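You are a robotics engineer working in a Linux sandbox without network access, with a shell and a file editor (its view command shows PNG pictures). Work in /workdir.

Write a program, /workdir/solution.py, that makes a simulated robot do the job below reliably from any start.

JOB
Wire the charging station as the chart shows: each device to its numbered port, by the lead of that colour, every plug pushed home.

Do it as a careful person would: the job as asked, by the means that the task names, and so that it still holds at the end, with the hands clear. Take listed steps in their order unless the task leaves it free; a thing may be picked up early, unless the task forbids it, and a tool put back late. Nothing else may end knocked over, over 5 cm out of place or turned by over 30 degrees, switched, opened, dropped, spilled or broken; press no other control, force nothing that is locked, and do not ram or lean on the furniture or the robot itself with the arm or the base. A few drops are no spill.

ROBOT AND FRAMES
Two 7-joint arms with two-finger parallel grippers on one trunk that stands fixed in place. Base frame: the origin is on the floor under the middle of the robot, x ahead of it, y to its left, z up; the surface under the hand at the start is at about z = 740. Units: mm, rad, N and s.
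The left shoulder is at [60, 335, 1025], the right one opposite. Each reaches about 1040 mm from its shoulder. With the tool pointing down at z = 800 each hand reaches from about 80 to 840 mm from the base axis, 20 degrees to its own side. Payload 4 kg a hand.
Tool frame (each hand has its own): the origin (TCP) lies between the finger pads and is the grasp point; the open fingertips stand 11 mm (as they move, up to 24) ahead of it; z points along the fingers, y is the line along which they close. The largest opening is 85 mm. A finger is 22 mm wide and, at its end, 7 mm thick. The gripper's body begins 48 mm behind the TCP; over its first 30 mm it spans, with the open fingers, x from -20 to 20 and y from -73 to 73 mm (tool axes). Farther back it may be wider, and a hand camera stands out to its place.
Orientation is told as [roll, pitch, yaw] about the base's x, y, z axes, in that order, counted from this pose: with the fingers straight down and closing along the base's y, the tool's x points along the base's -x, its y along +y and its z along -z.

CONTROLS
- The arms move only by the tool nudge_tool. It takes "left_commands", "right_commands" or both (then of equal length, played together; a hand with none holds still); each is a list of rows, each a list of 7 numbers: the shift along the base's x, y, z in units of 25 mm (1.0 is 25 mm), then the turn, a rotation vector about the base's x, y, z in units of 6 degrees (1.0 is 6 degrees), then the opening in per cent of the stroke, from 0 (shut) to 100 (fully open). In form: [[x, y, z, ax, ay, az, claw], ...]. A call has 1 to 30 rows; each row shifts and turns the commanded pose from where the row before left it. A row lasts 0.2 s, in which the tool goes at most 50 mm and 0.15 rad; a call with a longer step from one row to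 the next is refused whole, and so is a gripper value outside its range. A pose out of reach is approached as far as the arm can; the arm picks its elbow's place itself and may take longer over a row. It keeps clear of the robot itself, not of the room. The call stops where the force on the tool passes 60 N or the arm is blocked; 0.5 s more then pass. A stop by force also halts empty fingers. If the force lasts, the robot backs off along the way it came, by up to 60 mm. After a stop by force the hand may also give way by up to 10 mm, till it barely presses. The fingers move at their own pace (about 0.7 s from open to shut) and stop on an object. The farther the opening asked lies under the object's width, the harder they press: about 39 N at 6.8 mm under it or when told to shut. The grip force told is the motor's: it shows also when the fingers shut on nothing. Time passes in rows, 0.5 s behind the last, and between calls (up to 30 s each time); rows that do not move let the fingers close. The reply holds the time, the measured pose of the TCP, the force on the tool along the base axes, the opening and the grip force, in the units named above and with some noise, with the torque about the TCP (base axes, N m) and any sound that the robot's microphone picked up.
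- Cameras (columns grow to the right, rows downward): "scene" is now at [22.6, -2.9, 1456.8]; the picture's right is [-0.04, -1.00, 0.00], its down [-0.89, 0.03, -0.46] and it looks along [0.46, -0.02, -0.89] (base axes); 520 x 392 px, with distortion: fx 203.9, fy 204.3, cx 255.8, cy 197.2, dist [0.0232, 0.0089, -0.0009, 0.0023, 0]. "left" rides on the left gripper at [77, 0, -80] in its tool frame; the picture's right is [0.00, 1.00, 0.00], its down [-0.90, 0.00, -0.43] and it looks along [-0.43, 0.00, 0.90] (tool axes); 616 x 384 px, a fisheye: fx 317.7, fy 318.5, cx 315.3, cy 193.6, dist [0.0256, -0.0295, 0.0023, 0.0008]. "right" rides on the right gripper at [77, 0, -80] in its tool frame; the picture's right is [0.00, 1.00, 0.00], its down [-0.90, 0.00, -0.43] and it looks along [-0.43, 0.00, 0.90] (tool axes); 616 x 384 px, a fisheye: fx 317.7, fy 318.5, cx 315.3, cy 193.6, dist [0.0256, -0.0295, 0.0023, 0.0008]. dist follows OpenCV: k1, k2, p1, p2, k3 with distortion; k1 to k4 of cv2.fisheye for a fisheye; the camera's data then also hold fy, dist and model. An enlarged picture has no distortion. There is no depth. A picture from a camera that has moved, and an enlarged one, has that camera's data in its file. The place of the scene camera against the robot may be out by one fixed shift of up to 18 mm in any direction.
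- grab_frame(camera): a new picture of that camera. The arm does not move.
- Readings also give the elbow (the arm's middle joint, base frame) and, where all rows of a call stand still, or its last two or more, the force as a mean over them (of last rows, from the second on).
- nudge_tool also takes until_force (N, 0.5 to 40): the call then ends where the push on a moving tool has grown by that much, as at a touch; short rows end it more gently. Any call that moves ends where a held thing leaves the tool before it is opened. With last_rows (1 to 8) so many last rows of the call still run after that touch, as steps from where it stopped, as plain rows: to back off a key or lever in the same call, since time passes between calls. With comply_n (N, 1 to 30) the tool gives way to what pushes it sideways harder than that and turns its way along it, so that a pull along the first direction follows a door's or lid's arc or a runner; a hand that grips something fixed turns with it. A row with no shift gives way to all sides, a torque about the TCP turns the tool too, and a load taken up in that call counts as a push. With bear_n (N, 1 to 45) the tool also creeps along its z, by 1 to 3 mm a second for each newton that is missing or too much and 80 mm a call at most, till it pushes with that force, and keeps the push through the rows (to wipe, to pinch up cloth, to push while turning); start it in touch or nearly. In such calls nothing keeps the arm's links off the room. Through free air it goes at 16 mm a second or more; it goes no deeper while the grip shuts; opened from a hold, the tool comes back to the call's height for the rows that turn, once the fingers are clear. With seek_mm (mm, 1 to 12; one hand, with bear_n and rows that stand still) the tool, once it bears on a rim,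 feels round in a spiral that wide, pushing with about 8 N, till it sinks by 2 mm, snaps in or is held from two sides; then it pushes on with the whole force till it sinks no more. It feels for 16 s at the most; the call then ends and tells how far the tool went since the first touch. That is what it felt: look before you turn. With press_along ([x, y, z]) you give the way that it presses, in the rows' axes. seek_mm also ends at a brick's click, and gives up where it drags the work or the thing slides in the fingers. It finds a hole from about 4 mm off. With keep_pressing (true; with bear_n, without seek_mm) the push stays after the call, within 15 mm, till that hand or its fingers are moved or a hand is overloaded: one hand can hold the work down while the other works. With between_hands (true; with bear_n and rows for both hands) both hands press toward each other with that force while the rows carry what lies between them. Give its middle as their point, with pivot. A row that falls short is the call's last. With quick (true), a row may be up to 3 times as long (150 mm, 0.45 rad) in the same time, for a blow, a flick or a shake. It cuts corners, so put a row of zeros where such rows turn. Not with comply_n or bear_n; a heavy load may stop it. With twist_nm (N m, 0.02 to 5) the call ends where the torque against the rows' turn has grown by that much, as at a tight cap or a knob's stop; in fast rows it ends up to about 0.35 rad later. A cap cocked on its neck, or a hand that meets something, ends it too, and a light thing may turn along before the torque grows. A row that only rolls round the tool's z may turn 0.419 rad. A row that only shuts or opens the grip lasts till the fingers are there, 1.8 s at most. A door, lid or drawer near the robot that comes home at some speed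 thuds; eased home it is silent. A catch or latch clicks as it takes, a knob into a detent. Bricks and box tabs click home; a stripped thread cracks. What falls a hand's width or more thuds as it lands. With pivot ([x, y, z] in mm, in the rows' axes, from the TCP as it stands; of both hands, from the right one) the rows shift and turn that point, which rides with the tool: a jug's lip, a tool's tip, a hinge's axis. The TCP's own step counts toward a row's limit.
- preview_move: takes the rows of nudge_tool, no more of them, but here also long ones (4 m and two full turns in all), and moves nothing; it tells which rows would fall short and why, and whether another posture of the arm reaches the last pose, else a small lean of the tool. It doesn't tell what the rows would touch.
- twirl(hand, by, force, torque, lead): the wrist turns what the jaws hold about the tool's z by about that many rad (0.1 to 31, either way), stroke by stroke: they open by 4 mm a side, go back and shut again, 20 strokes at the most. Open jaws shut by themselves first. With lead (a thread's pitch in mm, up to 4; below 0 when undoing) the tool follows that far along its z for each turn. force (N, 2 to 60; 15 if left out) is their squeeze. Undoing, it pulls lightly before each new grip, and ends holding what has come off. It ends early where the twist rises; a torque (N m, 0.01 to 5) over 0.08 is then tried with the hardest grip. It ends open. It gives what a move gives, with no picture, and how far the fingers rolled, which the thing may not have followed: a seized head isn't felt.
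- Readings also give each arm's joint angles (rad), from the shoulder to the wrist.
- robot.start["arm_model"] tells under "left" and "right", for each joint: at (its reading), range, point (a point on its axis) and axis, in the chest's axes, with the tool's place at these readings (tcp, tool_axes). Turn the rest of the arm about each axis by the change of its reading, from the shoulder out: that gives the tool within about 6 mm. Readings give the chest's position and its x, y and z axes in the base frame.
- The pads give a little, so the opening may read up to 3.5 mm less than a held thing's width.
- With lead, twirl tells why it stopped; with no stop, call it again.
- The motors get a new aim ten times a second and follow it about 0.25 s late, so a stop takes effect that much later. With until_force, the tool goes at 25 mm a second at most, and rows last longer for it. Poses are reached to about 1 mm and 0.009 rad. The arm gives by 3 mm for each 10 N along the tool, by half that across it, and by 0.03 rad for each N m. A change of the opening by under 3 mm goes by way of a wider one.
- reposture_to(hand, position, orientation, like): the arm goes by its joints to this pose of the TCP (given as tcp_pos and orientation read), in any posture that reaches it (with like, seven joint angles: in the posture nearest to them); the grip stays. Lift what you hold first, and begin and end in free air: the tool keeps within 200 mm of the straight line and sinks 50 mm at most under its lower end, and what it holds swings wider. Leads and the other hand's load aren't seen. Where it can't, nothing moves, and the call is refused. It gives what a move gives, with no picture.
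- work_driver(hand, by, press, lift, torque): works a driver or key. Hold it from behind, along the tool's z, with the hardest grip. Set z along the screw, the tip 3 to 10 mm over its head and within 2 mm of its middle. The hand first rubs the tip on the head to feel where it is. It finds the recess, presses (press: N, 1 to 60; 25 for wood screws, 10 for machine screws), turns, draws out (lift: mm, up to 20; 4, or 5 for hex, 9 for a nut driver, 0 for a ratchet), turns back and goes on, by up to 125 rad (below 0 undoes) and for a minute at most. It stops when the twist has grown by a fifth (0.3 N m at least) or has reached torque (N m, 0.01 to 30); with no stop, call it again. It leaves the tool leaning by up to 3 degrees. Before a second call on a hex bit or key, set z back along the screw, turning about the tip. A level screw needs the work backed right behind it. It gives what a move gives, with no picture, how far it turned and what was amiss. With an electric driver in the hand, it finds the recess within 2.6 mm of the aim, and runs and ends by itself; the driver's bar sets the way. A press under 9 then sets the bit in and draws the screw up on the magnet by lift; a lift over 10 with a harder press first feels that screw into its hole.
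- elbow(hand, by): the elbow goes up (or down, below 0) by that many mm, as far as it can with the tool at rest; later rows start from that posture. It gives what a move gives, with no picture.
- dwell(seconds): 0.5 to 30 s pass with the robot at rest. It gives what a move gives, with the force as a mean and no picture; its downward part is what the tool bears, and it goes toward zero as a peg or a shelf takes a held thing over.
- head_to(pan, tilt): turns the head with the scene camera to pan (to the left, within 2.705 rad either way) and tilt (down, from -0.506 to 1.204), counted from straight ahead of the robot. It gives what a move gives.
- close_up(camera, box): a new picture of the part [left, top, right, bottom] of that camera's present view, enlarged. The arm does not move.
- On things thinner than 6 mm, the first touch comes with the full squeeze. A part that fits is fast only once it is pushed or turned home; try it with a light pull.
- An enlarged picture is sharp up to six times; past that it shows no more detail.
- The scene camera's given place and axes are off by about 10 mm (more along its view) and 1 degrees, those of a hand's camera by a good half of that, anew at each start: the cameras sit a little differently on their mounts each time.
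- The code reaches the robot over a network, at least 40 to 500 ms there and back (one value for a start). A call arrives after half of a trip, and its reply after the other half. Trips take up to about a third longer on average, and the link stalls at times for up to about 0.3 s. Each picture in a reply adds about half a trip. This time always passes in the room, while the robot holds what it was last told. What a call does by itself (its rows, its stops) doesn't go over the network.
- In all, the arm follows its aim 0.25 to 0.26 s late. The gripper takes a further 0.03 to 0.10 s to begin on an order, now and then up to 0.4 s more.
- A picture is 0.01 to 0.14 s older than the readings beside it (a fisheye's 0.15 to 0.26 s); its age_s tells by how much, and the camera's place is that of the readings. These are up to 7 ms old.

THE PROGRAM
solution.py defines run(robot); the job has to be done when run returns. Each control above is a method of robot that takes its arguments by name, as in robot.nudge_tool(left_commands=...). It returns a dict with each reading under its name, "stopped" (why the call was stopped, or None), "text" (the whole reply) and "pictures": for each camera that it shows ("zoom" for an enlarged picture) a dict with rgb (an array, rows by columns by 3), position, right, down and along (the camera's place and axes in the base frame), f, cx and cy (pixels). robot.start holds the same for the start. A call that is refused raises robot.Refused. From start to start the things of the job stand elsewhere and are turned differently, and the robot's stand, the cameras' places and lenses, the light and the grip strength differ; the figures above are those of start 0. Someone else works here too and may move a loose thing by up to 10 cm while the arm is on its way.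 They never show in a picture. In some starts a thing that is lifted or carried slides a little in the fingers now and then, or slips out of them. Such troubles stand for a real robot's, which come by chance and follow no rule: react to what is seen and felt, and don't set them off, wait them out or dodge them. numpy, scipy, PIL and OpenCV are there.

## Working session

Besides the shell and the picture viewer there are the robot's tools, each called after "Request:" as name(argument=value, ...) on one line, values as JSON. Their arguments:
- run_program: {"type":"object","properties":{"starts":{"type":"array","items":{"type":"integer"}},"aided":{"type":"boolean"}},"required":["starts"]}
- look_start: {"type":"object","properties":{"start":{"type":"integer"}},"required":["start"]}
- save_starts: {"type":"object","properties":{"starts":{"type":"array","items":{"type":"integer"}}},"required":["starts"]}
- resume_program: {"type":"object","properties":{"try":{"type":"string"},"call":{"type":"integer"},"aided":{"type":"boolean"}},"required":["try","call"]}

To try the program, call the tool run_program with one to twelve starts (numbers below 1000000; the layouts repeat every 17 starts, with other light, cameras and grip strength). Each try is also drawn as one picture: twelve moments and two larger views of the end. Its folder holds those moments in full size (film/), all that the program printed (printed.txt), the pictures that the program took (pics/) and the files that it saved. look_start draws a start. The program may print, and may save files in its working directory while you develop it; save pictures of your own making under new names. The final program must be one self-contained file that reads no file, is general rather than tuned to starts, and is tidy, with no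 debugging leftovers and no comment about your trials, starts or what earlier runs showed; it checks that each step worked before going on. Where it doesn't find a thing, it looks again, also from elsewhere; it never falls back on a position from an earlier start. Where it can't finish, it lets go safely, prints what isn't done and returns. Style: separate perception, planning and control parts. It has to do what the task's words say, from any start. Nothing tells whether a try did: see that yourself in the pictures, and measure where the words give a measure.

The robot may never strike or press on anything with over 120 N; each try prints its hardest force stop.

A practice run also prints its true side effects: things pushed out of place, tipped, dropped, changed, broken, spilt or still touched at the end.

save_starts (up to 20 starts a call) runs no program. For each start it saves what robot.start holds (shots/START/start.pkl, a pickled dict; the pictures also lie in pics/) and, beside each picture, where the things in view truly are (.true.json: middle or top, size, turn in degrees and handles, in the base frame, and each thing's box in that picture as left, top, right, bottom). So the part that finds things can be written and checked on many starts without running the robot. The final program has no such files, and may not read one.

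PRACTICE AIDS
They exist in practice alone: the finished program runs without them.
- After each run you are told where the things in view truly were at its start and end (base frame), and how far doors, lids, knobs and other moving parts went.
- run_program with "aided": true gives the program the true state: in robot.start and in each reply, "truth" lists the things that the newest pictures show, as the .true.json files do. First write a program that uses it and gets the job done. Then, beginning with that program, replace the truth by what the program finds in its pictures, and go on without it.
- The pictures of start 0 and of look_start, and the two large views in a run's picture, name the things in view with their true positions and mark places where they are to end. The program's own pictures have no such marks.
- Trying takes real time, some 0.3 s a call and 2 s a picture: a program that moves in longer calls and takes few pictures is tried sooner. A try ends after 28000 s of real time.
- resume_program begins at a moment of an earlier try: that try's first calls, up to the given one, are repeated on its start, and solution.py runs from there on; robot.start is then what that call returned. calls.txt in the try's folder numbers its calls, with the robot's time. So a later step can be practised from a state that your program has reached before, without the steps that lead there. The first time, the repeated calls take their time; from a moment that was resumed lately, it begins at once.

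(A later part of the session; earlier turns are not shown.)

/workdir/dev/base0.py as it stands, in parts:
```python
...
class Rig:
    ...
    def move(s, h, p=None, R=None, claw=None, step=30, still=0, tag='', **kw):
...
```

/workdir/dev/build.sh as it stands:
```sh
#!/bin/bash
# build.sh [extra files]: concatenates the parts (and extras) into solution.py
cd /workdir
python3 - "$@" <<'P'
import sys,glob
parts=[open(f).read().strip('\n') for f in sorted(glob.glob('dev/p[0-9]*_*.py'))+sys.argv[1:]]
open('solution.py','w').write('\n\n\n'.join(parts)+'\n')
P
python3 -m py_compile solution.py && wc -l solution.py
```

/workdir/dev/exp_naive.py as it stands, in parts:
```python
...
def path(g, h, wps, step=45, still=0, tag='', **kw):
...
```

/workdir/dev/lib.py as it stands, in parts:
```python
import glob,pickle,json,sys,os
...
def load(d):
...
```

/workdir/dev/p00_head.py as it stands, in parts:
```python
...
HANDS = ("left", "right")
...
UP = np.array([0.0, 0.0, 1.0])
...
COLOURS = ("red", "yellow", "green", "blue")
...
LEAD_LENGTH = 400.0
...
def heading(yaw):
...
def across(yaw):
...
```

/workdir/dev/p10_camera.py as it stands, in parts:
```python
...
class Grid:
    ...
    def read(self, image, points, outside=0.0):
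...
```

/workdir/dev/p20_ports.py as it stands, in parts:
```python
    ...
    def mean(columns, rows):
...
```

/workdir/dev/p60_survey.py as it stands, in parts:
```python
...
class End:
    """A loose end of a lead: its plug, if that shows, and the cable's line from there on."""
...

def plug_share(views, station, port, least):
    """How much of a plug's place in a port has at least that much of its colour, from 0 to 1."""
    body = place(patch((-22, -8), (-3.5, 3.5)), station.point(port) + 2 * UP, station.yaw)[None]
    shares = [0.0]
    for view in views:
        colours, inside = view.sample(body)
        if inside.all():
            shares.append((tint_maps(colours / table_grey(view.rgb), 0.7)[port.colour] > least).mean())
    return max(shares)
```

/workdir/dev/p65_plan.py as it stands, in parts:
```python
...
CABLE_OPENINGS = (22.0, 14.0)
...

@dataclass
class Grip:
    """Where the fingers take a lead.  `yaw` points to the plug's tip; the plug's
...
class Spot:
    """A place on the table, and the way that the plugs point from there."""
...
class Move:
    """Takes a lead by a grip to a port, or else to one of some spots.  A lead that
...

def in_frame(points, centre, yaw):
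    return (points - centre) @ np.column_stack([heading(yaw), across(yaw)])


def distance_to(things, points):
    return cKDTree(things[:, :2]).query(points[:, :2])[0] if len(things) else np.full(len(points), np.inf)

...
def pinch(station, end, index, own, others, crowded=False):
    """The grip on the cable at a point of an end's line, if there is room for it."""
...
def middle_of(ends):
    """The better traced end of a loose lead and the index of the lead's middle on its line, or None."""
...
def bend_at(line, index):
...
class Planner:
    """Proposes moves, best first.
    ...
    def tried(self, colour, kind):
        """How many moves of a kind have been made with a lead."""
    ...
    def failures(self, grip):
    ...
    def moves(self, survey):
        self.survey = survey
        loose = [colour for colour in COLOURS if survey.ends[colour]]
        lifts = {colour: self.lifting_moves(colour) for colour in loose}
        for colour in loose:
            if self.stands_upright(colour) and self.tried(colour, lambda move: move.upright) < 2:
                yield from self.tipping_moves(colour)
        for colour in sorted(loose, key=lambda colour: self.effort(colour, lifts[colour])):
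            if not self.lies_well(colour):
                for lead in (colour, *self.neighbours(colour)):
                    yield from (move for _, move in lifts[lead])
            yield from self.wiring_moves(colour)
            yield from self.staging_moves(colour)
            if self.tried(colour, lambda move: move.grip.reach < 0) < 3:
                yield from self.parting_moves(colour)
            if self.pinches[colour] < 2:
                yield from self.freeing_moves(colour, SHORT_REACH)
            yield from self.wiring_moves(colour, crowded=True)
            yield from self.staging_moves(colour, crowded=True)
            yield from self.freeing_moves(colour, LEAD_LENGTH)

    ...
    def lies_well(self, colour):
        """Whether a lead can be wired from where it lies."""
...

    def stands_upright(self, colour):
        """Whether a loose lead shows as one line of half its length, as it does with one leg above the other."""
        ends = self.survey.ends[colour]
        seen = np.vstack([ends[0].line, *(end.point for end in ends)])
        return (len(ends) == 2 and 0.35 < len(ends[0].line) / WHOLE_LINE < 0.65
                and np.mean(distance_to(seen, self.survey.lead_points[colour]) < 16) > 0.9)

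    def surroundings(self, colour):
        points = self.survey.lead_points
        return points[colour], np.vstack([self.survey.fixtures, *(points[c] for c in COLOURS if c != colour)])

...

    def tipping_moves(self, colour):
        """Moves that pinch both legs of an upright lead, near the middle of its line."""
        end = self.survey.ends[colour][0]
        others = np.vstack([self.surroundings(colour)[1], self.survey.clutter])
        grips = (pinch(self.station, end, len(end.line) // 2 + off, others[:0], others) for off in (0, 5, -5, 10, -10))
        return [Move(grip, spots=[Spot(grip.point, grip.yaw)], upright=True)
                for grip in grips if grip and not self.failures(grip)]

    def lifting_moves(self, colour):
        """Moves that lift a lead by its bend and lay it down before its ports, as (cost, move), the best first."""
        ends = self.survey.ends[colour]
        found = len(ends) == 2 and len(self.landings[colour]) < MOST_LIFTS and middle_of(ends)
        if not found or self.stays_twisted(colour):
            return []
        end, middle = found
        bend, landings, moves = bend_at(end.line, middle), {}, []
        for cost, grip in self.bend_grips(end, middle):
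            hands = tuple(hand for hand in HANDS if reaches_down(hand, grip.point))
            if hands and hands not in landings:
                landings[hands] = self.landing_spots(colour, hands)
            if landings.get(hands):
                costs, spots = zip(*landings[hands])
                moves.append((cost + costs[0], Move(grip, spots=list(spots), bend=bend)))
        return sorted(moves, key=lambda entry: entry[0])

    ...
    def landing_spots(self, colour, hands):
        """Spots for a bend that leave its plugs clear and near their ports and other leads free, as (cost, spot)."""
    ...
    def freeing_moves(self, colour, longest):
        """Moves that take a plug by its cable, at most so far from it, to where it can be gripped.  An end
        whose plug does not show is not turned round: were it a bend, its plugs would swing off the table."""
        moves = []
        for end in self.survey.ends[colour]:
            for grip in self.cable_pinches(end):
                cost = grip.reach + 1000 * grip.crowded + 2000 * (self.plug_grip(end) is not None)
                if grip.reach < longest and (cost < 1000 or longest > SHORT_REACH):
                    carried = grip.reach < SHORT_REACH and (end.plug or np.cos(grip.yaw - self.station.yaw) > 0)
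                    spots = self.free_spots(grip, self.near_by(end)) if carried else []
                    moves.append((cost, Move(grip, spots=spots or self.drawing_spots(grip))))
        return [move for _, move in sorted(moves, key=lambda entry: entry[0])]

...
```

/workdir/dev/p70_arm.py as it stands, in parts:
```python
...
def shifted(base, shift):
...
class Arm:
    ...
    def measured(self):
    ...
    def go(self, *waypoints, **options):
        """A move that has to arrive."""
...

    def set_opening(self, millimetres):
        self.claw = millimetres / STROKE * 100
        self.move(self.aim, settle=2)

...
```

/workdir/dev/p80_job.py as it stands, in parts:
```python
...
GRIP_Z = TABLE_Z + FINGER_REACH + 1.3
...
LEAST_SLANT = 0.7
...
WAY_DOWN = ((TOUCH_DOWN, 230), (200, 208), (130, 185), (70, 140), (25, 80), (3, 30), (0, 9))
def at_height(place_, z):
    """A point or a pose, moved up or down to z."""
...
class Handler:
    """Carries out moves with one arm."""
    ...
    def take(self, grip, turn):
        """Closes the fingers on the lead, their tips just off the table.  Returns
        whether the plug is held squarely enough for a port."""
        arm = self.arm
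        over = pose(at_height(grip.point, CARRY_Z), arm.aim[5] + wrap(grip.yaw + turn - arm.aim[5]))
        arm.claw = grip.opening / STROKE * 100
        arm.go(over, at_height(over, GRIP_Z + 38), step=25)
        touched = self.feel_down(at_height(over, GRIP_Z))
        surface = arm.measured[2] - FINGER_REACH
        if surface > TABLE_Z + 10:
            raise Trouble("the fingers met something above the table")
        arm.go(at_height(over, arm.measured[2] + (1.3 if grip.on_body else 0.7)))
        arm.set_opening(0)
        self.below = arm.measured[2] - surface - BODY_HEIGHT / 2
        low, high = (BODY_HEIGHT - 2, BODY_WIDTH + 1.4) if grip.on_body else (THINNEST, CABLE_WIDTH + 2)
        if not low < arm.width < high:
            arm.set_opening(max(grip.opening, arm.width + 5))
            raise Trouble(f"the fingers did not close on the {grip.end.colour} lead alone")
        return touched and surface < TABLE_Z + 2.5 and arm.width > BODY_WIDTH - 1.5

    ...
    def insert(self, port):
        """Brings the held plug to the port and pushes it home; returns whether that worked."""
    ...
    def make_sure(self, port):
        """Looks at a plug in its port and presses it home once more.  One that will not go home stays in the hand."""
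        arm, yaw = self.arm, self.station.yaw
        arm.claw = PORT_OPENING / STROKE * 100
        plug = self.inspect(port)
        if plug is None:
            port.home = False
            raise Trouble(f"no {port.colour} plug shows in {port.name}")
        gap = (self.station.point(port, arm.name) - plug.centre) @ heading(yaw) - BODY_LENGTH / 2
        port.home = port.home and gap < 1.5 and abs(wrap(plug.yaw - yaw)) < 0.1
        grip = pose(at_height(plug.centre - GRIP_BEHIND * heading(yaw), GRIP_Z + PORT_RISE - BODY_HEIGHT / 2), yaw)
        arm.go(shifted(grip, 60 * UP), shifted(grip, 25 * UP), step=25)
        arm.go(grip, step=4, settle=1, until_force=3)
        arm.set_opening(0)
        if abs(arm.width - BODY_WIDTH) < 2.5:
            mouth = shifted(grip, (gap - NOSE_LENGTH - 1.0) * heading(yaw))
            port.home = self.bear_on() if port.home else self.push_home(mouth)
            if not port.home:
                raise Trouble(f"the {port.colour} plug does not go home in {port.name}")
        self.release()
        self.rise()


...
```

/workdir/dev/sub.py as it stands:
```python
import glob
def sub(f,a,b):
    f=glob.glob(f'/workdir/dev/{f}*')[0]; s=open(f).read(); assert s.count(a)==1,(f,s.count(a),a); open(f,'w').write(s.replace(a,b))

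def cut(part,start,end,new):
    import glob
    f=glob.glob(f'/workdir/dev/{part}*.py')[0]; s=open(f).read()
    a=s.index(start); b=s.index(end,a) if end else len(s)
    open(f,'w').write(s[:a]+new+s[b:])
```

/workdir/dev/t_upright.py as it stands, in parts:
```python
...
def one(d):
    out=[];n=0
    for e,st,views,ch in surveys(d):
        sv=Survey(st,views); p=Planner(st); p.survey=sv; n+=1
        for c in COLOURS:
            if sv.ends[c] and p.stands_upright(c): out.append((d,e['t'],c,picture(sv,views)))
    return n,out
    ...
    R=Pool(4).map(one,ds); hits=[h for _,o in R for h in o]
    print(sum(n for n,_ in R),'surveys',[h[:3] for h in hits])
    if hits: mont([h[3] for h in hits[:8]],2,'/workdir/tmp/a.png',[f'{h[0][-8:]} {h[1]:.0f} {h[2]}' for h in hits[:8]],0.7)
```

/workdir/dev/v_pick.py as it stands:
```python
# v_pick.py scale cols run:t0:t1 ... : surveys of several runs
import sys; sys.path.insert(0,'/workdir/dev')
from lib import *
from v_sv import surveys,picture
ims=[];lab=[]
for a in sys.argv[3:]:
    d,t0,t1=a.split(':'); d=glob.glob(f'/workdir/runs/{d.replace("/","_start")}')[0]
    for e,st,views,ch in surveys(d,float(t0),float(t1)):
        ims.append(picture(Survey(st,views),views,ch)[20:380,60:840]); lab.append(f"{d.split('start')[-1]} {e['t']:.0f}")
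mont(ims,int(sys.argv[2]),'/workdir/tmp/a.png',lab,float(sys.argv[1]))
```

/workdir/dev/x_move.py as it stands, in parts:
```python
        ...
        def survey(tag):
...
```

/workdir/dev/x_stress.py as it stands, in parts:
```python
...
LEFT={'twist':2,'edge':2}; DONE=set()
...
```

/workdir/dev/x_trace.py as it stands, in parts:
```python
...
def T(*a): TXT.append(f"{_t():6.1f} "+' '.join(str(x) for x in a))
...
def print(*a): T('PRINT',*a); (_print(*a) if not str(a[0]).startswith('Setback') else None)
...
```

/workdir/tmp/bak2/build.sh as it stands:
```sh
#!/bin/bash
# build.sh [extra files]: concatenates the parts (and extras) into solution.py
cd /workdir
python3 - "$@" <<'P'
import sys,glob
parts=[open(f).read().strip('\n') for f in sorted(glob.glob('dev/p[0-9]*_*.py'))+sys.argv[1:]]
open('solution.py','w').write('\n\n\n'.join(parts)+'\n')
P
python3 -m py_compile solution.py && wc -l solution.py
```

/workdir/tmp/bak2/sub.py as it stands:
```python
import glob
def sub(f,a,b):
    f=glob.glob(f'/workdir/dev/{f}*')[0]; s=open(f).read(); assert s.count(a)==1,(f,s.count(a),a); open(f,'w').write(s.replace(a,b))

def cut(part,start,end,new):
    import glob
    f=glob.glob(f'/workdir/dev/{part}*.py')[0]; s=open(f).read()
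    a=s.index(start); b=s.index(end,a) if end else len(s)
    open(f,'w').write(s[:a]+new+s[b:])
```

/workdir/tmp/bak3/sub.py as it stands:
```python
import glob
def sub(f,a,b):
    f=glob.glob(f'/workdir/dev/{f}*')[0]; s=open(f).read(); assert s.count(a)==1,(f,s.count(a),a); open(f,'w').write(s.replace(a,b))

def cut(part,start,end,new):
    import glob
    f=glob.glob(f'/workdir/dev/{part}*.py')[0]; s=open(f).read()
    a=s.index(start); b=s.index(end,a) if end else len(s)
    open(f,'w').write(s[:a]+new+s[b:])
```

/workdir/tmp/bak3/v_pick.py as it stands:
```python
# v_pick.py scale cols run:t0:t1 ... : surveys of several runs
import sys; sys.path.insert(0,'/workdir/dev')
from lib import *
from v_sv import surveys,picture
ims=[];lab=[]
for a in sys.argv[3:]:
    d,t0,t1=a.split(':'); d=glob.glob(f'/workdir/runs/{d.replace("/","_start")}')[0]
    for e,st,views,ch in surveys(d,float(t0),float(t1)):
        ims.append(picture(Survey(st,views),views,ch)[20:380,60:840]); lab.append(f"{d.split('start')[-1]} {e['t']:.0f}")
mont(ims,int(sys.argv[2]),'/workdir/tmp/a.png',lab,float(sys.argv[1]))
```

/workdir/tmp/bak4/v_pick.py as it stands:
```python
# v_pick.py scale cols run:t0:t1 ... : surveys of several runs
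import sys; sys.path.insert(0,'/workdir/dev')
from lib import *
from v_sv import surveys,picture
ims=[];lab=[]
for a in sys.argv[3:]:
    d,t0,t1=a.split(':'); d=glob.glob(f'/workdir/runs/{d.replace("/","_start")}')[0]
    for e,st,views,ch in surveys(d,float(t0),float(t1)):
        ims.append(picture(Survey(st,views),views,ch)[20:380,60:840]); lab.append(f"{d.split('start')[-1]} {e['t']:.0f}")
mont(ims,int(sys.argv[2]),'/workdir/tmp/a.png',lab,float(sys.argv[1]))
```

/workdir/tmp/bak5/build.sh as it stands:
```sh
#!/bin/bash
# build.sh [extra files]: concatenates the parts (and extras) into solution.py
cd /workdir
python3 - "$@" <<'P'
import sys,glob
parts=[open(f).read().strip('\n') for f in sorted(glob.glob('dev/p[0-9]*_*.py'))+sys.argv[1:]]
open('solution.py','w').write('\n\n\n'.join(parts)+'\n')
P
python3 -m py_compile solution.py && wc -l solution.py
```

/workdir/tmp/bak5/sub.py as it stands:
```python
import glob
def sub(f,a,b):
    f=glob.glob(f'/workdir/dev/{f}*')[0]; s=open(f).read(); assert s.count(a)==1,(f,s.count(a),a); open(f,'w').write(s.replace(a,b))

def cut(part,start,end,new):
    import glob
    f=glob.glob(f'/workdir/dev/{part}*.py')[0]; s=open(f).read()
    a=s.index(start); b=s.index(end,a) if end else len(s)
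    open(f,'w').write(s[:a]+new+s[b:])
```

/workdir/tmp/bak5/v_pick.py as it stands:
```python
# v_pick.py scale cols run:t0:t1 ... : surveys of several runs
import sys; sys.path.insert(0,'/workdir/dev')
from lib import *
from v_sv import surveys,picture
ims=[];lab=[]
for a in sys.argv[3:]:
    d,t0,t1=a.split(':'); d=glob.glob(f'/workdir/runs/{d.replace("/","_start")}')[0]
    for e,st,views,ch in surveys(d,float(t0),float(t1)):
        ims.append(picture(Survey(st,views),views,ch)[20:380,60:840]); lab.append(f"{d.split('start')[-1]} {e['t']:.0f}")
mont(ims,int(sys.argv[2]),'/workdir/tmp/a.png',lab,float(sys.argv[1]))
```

View /workdir/runs/037_start11/film.png

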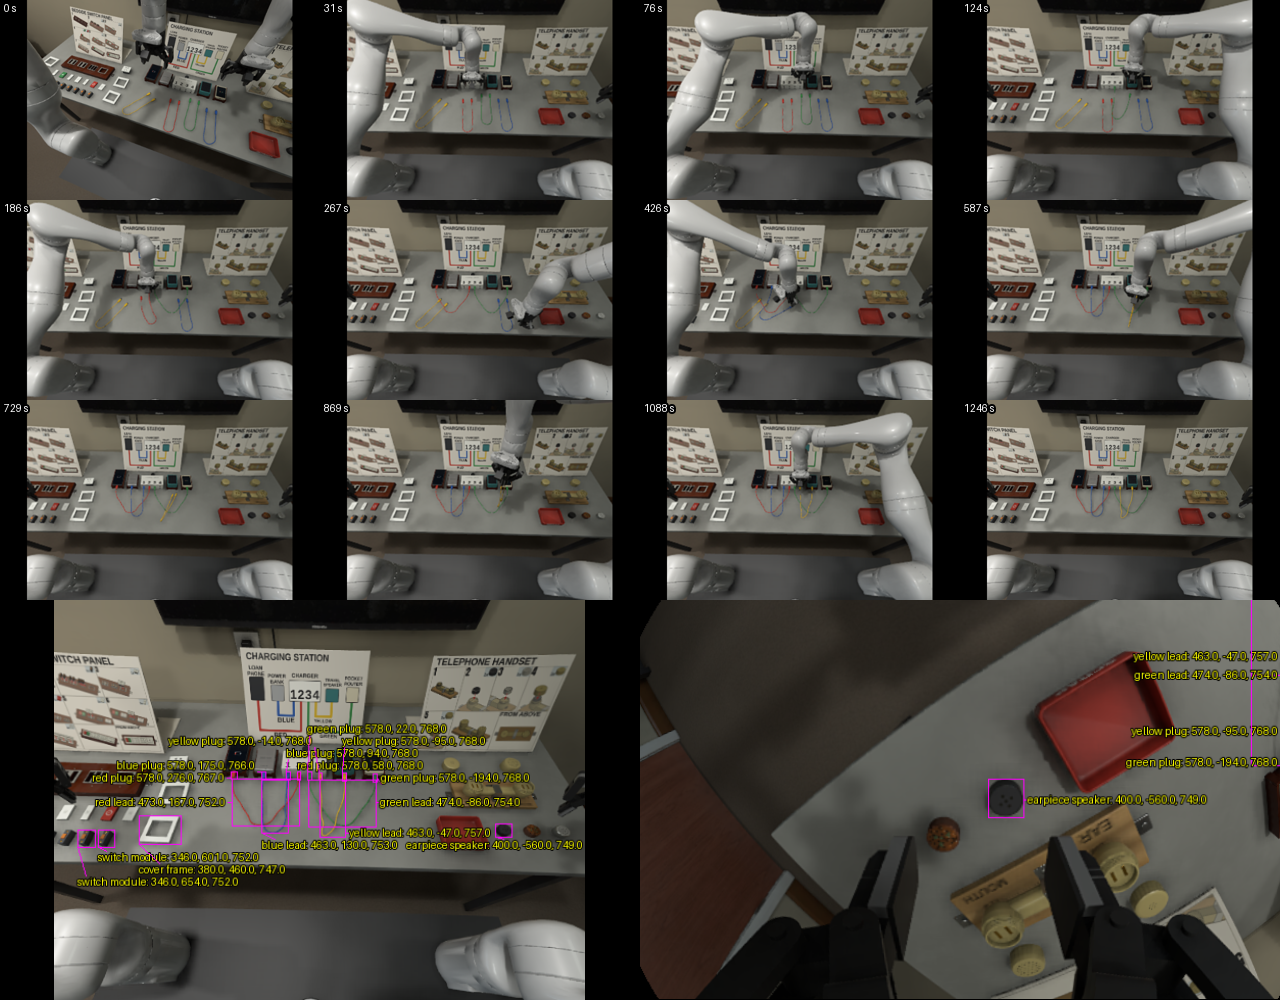

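```bash
cd /workdir && awk '$1>=395 && $1<=412' runs/037_start11/log.txt | cut -c1-170; echo ...; awk '$1>=1095 && $1<=1128' runs/037_start11/log.txt | cut -c1-170; python3 dev/v_pick.py 0.6 3 037/11:560:800
```

```text
 396.6    #216 l [555.0, 176.7, 788.0] [0.001, -0.002, -0.004] F [-0.3, 0.3, -0.5] w 12.2  
 396.6 measure_hold [ 2.08 -0.66 21.1   0.03]
 396.6 line_up [568.68 175.31 789.1    0.    -0.     0.  ] vs plan [ 1.22  1.26 -0.06] slots [0.74]
 398.5    #218 l [562.7, 175.8, 788.2] [0.001, -0.002, -0.004] F [-0.7, 0.2, -1.4] w 12.2  
 399.6    #219 l [565.1, 176.0, 789.6] [0.001, -0.002, -0.004] F [0.7, -0.5, 0.1] w 12.2  
 403.9    #220 l [574.9, 174.7, 790.8] [0.007, 0.002, -0.005] F [-0.3, 0.1, 2.3] w 12.2 16.0 stopped in row 18 (left hand): FORCE heard: snap
 405.4    #221 l [575.0, 174.7, 790.9] [0.0, 0.005, 0.004] F [-4.3, 1.1, 3.2] w 12.2  
 406.9    #222 l [574.9, 174.7, 790.8] [0.002, 0.002, 0.002] F [-6.7, 1.4, 6.1] w 12.2  
 408.8    #223 l [574.8, 174.7, 790.8] [0.002, 0.002, 0.002] F [0.0, -0.1, 1.0] w 20.5  
 409.6    #224 l [574.1, 175.4, 789.1] [-0.005, 0.002, 0.009] F [-0.1, -0.3, 0.5] w 20.5  
 411.3    #225 l [574.7, 175.0, 811.5] [-0.003, 0.0, 0.007] F [-0.7, -0.5, 1.0] w 20.5 3 
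...
1099.1    #576 l [621.4, 273.0, 863.5] [-0.005, 0.002, 0.0] F [0.6, 0.0, -0.2] w 20.3  
1099.1 inspect device 1 from the left [-10.91  -0.42] 0.99
1101.2    #578 l [574.0, 271.8, 818.8] [-0.005, 0.002, 0.002] F [-0.6, 0.1, 0.1] w 20.3  
1103.4    #579 l [572.8, 270.5, 794.9] [-0.005, 0.002, 0.0] F [-1.2, -0.2, 1.2] w 20.3 3 
1104.9    #580 l [572.9, 270.7, 795.0] [-0.007, 0.0, 0.0] F [-0.8, -1.5, 2.2] w 0.0  
1106.4    #581 l [572.7, 271.2, 794.1] [-0.007, 0.0, 0.0] F [0.3, 0.3, 0.5] w 21.5  
1107.2    #582 l [570.5, 266.4, 800.0] [-0.007, 0.0, -0.002] F [-0.2, 0.0, -0.5] w 20.6  
1108.9    #583 l [571.2, 267.9, 821.2] [-0.007, 0.0, 0.0] F [-0.5, 0.2, 0.2] w 20.6 3 
1110.4    #584 l [571.1, 267.5, 821.2] [-0.007, 0.0, 0.0] F [-0.5, -0.4, 0.8] w 45.9  
1111.5    #585 l [569.8, 269.7, 864.7] [-0.009, -0.002, 0.0] F [1.2, 0.3, -0.5] w 45.9  
1113.1    #586 l [622.7, 171.7, 862.5] [-0.002, 0.002, 0.002] F [0.5, -0.2, -0.8] w 20.7  
1113.1 inspect device 2 from the left [-11.59  -0.79] 0.97
1115.3    #588 l [573.4, 168.3, 817.9] [-0.002, 0.002, 0.0] F [1.4, -0.4, -0.1] w 20.7  
1117.6    #589 l [573.3, 170.7, 793.4] [-0.002, 0.002, 0.002] F [-0.8, -0.1, 0.6] w 21.2 3 
1119.0    #590 l [573.1, 169.2, 794.6] [-0.002, 0.002, 0.002] F [0.1, 0.2, 0.4] w 0.0  stopped in row 3 (left hand): the held thing left the tool
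1120.6    #591 l [573.0, 169.2, 794.6] [-0.002, 0.002, 0.002] F [0.6, -0.2, -0.5] w 20.8  
1121.5    #592 l [571.8, 169.5, 794.5] [-0.002, 0.002, 0.002] F [0.2, -0.5, 0.2] w 20.8  
1123.2    #593 l [572.6, 169.9, 816.6] [-0.002, 0.0, 0.002] F [-0.5, 0.1, 0.0] w 20.8 3 
1124.7    #594 l [572.6, 169.8, 816.4] [-0.002, 0.0, 0.002] F [0.0, -0.1, 0.5] w 45.9  
1125.7    #595 l [571.3, 169.4, 861.1] [-0.002, 0.0, 0.002] F [-0.9, -0.1, 0.6] w 45.9  
1127.4    #596 l [625.9, 93.5, 857.2] [-0.002, 0.0, 0.002] F [0.0, -0.2, 0.2] w 20.9  
1127.4 inspect the charger's port 1 [-11.43  -0.55] 0.96
```

View /workdir/tmp/a.png

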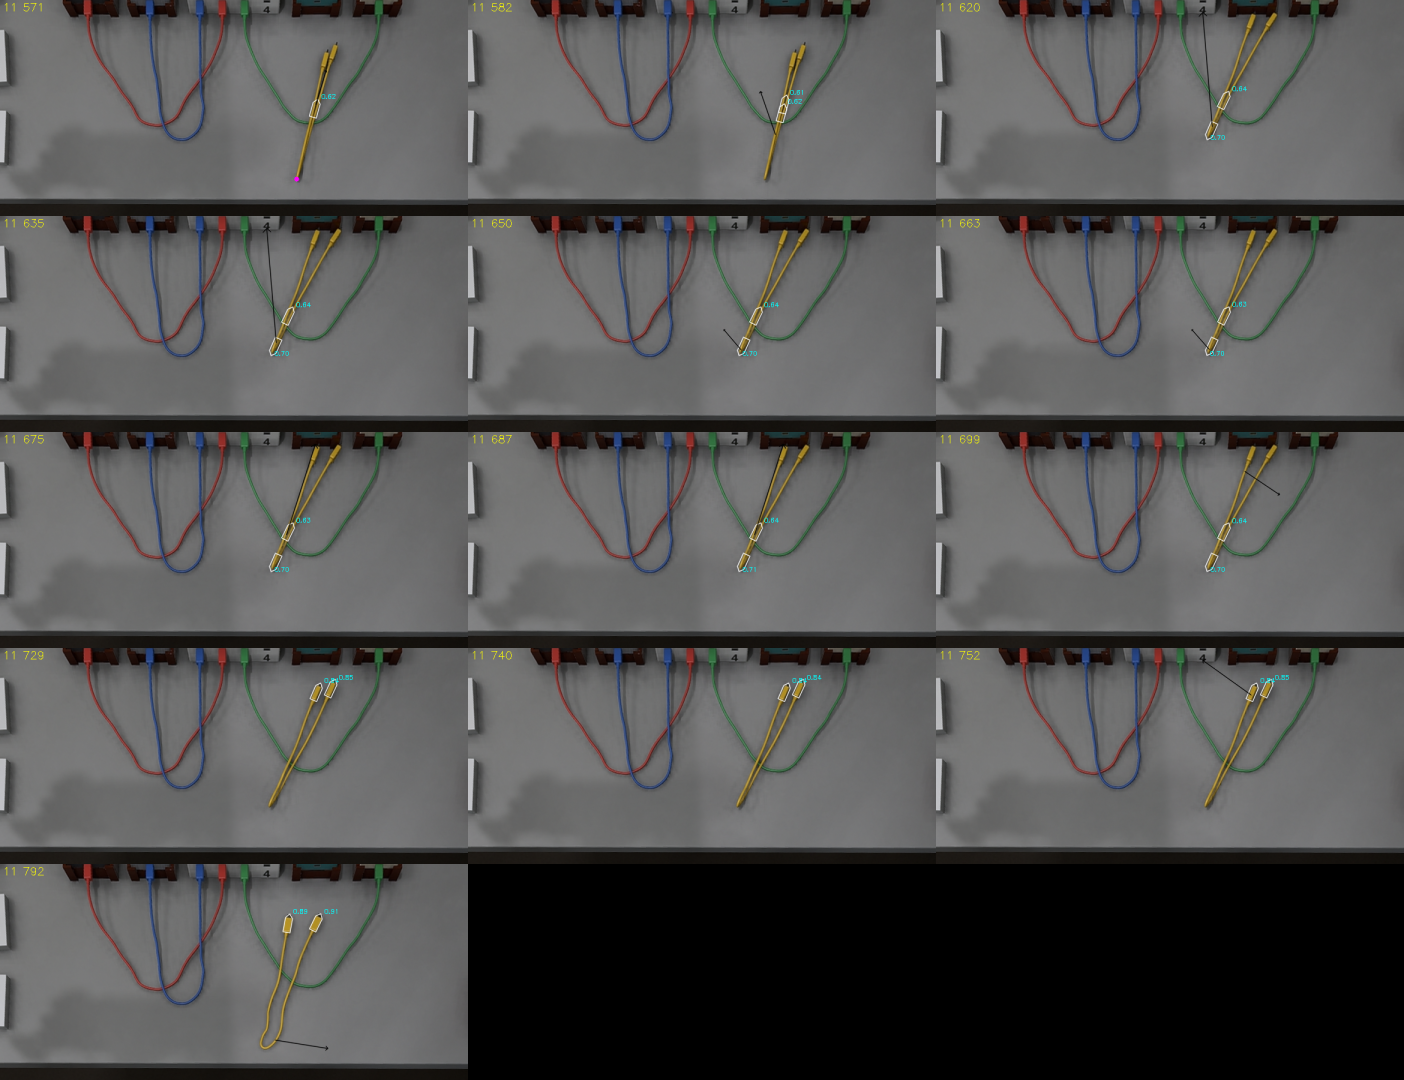

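```bash
cd /workdir && grep -E '#[0-9]+ l |reposture left|choose left|Setback' runs/037_start11/log.txt | awk '$1>=455 && $1<=1100' | cut -c1-190 | tail -48; echo; for f in runs/03[1357]_start*/log.txt runs/036*/log.txt; do awk -v f=$f '/inspect/{n=0;on=1;next} on&&/#[0-9]+ [lr] /{n++; if(n==3){w=$0; sub(/.* w /,"",w); split(w,a," "); if(a[1]<11) print f, $0; on=0}}' $f; done | cut -c1-200
```

```text
 455.8    #248 l [575.3, 95.4, 790.6] [0.004, -0.003, 0.007] F [0.3, 0.1, -1.1] w 20.1  
 457.4    #249 l [574.9, 94.6, 812.5] [0.002, -0.006, 0.016] F [-0.5, 0.5, 0.1] w 20.1 3 
 459.1    #250 l [574.9, 94.5, 812.2] [0.002, -0.004, 0.016] F [-0.8, 0.3, -0.9] w 46.7  
 460.4    #251 l [573.8, 95.0, 861.2] [-0.007, -0.011, 0.014] F [0.1, -0.4, -0.3] w 46.4  
 464.0    #252 l [319.3, 543.9, 990.9] [-0.004, -0.012, 0.605] F [-0.6, -0.1, 0.8] w 46.4  
 464.0 choose left yellow [-284  301] reach 223.0 open 14.0 -> ([-287, -91], -0.15) LIFT turn 3.1
 467.9    #256 l [331.0, 380.4, 860.4] [-0.007, -0.01, 0.963] F [-1.3, -0.3, 0.4] w 13.5  
 469.9    #258 l [305.2, 341.7, 804.8] [-0.007, -0.01, 0.961] F [0.8, -0.3, 0.4] w 21.6  
 471.8    #259 l [304.7, 341.3, 775.6] [-0.007, -0.01, 0.961] F [-0.4, 0.5, -0.1] w 21.6 3 
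 474.2    #260 l [305.7, 341.5, 764.2] [-0.007, -0.01, 0.961] F [-0.4, -0.2, 1.4] w 21.6 3 stopped in row 9 (left hand): FORCE
 475.1    #261 l [304.6, 339.7, 766.2] [0.0, -0.007, 0.961] F [0.0, -0.4, 0.2] w 21.6  
 476.6    #262 l [305.0, 339.7, 766.1] [0.004, -0.004, 0.96] F [0.2, -1.1, 2.3] w 1.7  
 488.6    #263 l [389.6, 271.3, 1021.5] [0.005, -0.003, 0.962] F [0.6, -0.7, 0.5] w 1.7 5.0 
 494.2    #264 l [560.2, -90.0, 1021.7] [0.005, -0.003, 1.51] F [0.1, 0.7, 0.4] w 1.7  
 500.3    #265 l [303.0, -52.8, 775.5] [0.003, -0.003, 1.51] F [0.1, 1.1, 0.3] w 1.7  
 502.3    #266 l [303.1, -52.3, 767.6] [0.005, -0.003, 1.51] F [-0.8, -0.7, 0.2] w 1.7 3 stopped in row 7 (left hand): FORCE
 503.8    #267 l [303.0, -51.3, 768.0] [0.005, -0.003, 1.51] F [-0.2, -0.6, 0.8] w 13.7  
 505.6    #268 l [303.0, -53.4, 790.9] [0.003, -0.002, 1.51] F [0.2, 0.1, -0.2] w 13.7 3 
 507.3    #269 l [303.0, -53.3, 790.8] [0.003, -0.002, 1.51] F [0.9, 1.1, -0.4] w 46.7  
 508.8    #270 l [303.2, -53.7, 861.0] [0.002, 0.0, 1.51] F [0.4, -0.6, -0.7] w 46.7  
 510.2    #271 l [306.7, -5.8, 858.9] [0.002, 0.0, 1.51] F [-0.1, -0.7, 0.4] w 46.7  
 511.9    #273 l [306.7, -5.9, 858.9] [0.002, 0.0, 1.51] F [-0.6, 0.5, -0.3] w 46.7  
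 512.7    #274 l [306.7, -5.9, 858.9] [0.002, 0.0, 1.51] F [0.3, -0.4, 0.1] w 46.7  
 516.8    #275 l [318.8, 538.3, 994.1] [-0.004, 0.003, 0.597] F [-0.4, 0.5, -0.4] w 46.7  
 576.0 PRINT Setback: the yellow plug is not where it was seen.
 627.0 PRINT Setback: the yellow plug is not where it was seen.
 642.0 PRINT Setback: the yellow plug is not where it was seen.
 650.0 choose left yellow [-203  -65] reach -9.0 open 24.0 -> ([-169, -36], 0.4) turn 3.1
 655.4    #344 l [428.1, -47.5, 863.2] [0.0, 0.0, -0.428] F [0.7, -0.8, 0.9] w 23.4  
 655.4 PRINT Setback: the yellow plug is not where it was seen.
 657.3    #346 l [428.0, -47.3, 863.4] [-0.002, 0.0, -0.428] F [0.5, 0.2, 0.7] w 46.7  
 658.2    #347 l [428.0, -47.3, 863.4] [-0.002, 0.0, -0.428] F [0.0, -0.5, 0.5] w 46.7  
 662.8    #348 l [322.4, 535.2, 990.8] [-0.005, 0.0, 0.599] F [0.1, -0.2, -0.2] w 46.7  
 662.8 choose left yellow [-202  -65] reach -9.0 open 24.0 -> ([-169, -36], 0.4) turn 3.1
 668.3    #352 l [427.0, -47.1, 864.0] [0.0, 0.004, -0.434] F [-0.4, 0.3, -0.3] w 23.6  
 668.3 PRINT Setback: the yellow plug is not where it was seen.
 670.4    #354 l [426.9, -47.0, 864.0] [-0.002, 0.004, -0.434] F [0.1, -0.2, 0.1] w 46.2  
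 671.3    #355 l [426.9, -47.0, 864.0] [-0.002, 0.004, -0.434] F [-0.2, 0.4, 0.8] w 46.2  
 675.2    #356 l [319.0, 537.0, 994.4] [-0.007, 0.005, 0.601] F [-0.2, 0.1, 0.1] w 46.2  
 679.9 PRINT Setback: the yellow plug is not where it was seen.
 692.4 PRINT Setback: the yellow plug is not where it was seen.
 715.6 PRINT Setback: the right arm did not arrive: stopped in row 1 (right hand): the force on the tool changed by as much as was asked; the commanded pose now lies on the row's line, as fa
 733.7 PRINT Setback: there is no room for the fingers at the yellow lead.
 744.7 PRINT Setback: there is no room for the fingers at the yellow lead.
1099.1    #576 l [621.4, 273.0, 863.5] [-0.005, 0.002, 0.0] F [0.6, 0.0, -0.2] w 20.3  

runs/037_start11/log.txt 1104.9    #580 l [572.9, 270.7, 795.0] [-0.007, 0.0, 0.0] F [-0.8, -1.5, 2.2] w 0.0  
runs/037_start11/log.txt 1119.0    #590 l [573.1, 169.2, 794.6] [-0.002, 0.002, 0.002] F [0.1, 0.2, 0.4] w 0.0  stopped in row 3 (left hand): the held thing left the tool
```

```bash
cd /workdir && cat > dev/t_err.py <<'E'
import glob,re,sys,numpy as np
np.set_printoptions(precision=2,suppress=True,linewidth=170)
R=[]
for pat in sys.argv[1:]:
  for f in sorted(glob.glob(f'/workdir/runs/{pat}/log.txt')):
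    L=open(f).read().splitlines()
    for k,l in enumerate(L):
        if ' inspect ' in l and 'None' not in l:
            P=[]
            for m in L[k+1:k+14]:
                g=re.search(r'#\d+ [lr] \[(.*?)\] \[.*?\] F \[(.*?)\] w ([\d.]+)',m)
                if g: P.append([*eval(g[1]),*eval(g[2]),float(g[3])])
            P=np.array(P); c=next((i for i in range(len(P)) if P[i,6]<15),None)
            if c is None: continue
            R.append([P[0,2]-814.2,P[c-1,2]-789.2,P[c,2]-789.2,P[c,1]-P[c-1,1],P[c,4],P[c,5],P[c,6],c])
R=np.array(R); print(len(R)); print('above, at grip, closed z err; y shift on closing; Fy Fz; width; calls')
print('mean',R.mean(0)); print('sd  ',R.std(0)); print('min ',R.min(0)); print('max ',R.max(0)); print('corr',np.corrcoef(R[:,0],R[:,1])[0,1], 'sd of change',np.std(R[:,1]-R[:,0]))
print('pct z at grip',np.percentile(R[:,1],[1,5,50,95,99]),'|Fy|',np.percentile(abs(R[:,4]),[50,90,99]))
E
python3 dev/t_err.py '03[1357]_start*'
```

```text
368
above, at grip, closed z err; y shift on closing; Fy Fz; width; calls
mean [-0.27 -0.37 -0.2  -0.18 -0.39  0.16 12.34  2.  ]
sd   [1.21 1.15 1.17 0.82 1.77 0.58 0.93 0.  ]
min  [-3.2 -3.  -2.6 -2.2 -3.8 -1.5  0.   2. ]
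max  [ 4.6  5.7  5.8  3.   4.1  2.5 13.   2. ]
corr 0.7995972574053318 sd of change 0.7480075535009757
pct z at grip [-2.5  -1.9  -0.6   1.66  2.73] |Fy| [1.4  2.9  3.53]
```

```bash
cd /workdir && cat > tmp/e3.py <<'E'
import sys; sys.path.insert(0,'/workdir/dev')
from sub import *
sub('p70','''    def set_opening(self, millimetres):
''','''    def take_out_error(self):
        """Counts the next move from where the hand really is; for a hand in free air."""
        self.aim = np.concatenate([self.measured[:3], self.aim[3:]])

    def set_opening(self, millimetres):
''')
sub('p80','''        arm.go(over, at_height(over, GRIP_Z + 38), step=25)
''','''        arm.go(over, at_height(over, GRIP_Z + 38), step=25)
        arm.take_out_error()
''')
sub('p80','''        arm.go(shifted(grip, 60 * UP), shifted(grip, 25 * UP), step=25)
        arm.go(grip, step=4, settle=1, until_force=3)
''','''        arm.go(shifted(grip, 60 * UP), shifted(grip, 25 * UP), step=25)
        arm.take_out_error()
        arm.go(shifted(grip, 12 * UP), grip, step=4, settle=1, until_force=3)
''')
sub('p65','''            if self.stands_upright(colour) and self.tried(colour, lambda move: move.upright) < 2:
''','''            if self.tried(colour, lambda move: move.upright) < 3:
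''')
cut('p65','    def stands_upright(self','    def surroundings(','')
cut('p65','    def tipping_moves(self','    def lifting_moves(','''    def tipping_moves(self, colour):
        """Moves that pinch both legs of an upright lead, near its bend."""
        bend = self.survey.upright_bend(colour)
        if bend is None:
            return []
        others = np.vstack([self.surroundings(colour)[1], self.survey.clutter])
        grips = (pinch(self.station, bend, index, others[:0], others, True)
                 for index in range(10, min(len(bend.line) - 3, 30), 3))
        return [Move(replace(grip, opening=CABLE_OPENINGS[0]), spots=[Spot(grip.point, grip.yaw)], upright=True)
                for grip in grips if grip and not self.failures(grip)]

''')
sub('p60','''

def plug_share(''','''
    def upright_bend(self, colour):
        """The bend of a loose lead that stands with one leg above the other, as an end, or None.
        Such a lead shows at half its length and runs out in a single line."""
        if len(self.ends[colour]) < 2:
            return None
        for line in (line for end in self.ends[colour] if len(end.line) > 15 for line in (end.line, end.line[::-1])):
            inward = line[15] - line[0]
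            along, aside = in_frame(self.lead_points[colour], line[0], np.arctan2(inward[1], inward[0])).T
            first, last = np.percentile(along, (1, 99))
            if first > -30 and 0.45 < (last - first) / LEAD_LENGTH < 0.62 \\
                    and np.percentile(np.abs(aside[along < first + 80]), 95) < 7.5:
                return End(colour, None, line)
        return None


def plug_share(''')
sub('p65','''def in_frame(points, centre, yaw):
    return (points - centre) @ np.column_stack([heading(yaw), across(yaw)])


''','')
sub('p30','''@dataclass
class Plug:''','''def in_frame(points, centre, yaw):
    return (points - centre) @ np.column_stack([heading(yaw), across(yaw)])


@dataclass
class Plug:''')
sub('p65','''to where it can be gripped.  An end
        whose plug does not show is not turned round: were it a bend, its plugs would swing off the table."""''','''to where it can be gripped.  No end
        is turned round like this: were it a bend taken for a plug, the plugs would swing off the table."""''')
sub('p65','(end.plug or np.cos(grip.yaw - self.station.yaw) > 0)','np.cos(grip.yaw - self.station.yaw) > 0')
E
python3 tmp/e3.py && sed -i 's/if sv.ends\[c\] and p.stands_upright(c)/if sv.upright_bend(c) is not None/; s/Pool(4)/Pool(2)/; s/\[h\[:3\] for h in hits\]/[(h[0][-11:],int(h[1]),h[2]) for h in hits]/' dev/t_upright.py && ls runs/*/log.pkl | wc -l && time python3 dev/t_upright.py '037_start*'
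```

```text
59
215 surveys [('037_start11', 570, 'yellow'), ('037_start11', 582, 'yellow'), ('037_start11', 620, 'yellow'), ('037_start11', 635, 'yellow'), ('037_start11', 650, 'yellow'), ('037_start11', 662, 'yellow'), ('037_start11', 675, 'yellow'), ('037_start11', 686, 'yellow'), ('037_start11', 699, 'yellow')]
real	1m2.476s
user	1m53.481s
sys	0m2.218s
```

```bash
cd /workdir && cat > dev/x_edge.py <<'E'
# Practice only: stands leads on edge on purpose.
import random
RND=random.Random(); LEFT=[3]; DONE=set(); SPECIAL=[]
_moves=Planner.moves
def moves(self,survey):
    self.survey=survey; SPECIAL.clear()
    for c in COLOURS:
        ends=survey.ends[c]
        if LEFT[0] and c not in DONE and len(ends)==2 and self.lies_well(c) and middle_of(ends):
            DONE.add(c); LEFT[0]-=1; T('choose INJECT edge',c)
            end,m=middle_of(ends); own,others=self.surroundings(c); bend=bend_at(end.line,m)
            spots=[s for _,s in self.landing_spots(c,HANDS)]
            gs=[g for g in (pinch(self.station,end,i,own,others) for k in (11,12,13,14) for i in (m-k,m+k)) if g]
            for g in sorted(gs,key=lambda g:abs(np.sin(g.yaw-bend.yaw))):
                SPECIAL[:]=[Move(g,spots=spots,bend=bend)]; yield SPECIAL[0]
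            SPECIAL.clear()
    yield from _moves(self,survey)
Planner.moves=moves
_lift=Handler.lift_over; _put=Handler.put_down
def lift_over(self,*a):
    global LEAST_SLANT,WAY_DOWN
    if not SPECIAL: return _lift(self,*a)
    keep=WAY_DOWN; LEAST_SLANT=0.0; WAY_DOWN=(*keep[:-2],(3,42),(0,28))
    Handler.put_down=lambda h:h.arm.set_opening(12)
    try: return _lift(self,*a)
    finally: WAY_DOWN=keep; LEAST_SLANT=0.7; Handler.put_down=_put
Handler.lift_over=lift_over
MOST_STEPS=50
E
dev/build.sh dev/x_trace.py dev/x_edge.py; awk 'length>120' dev/p*.py
```

```text
2063 solution.py
```

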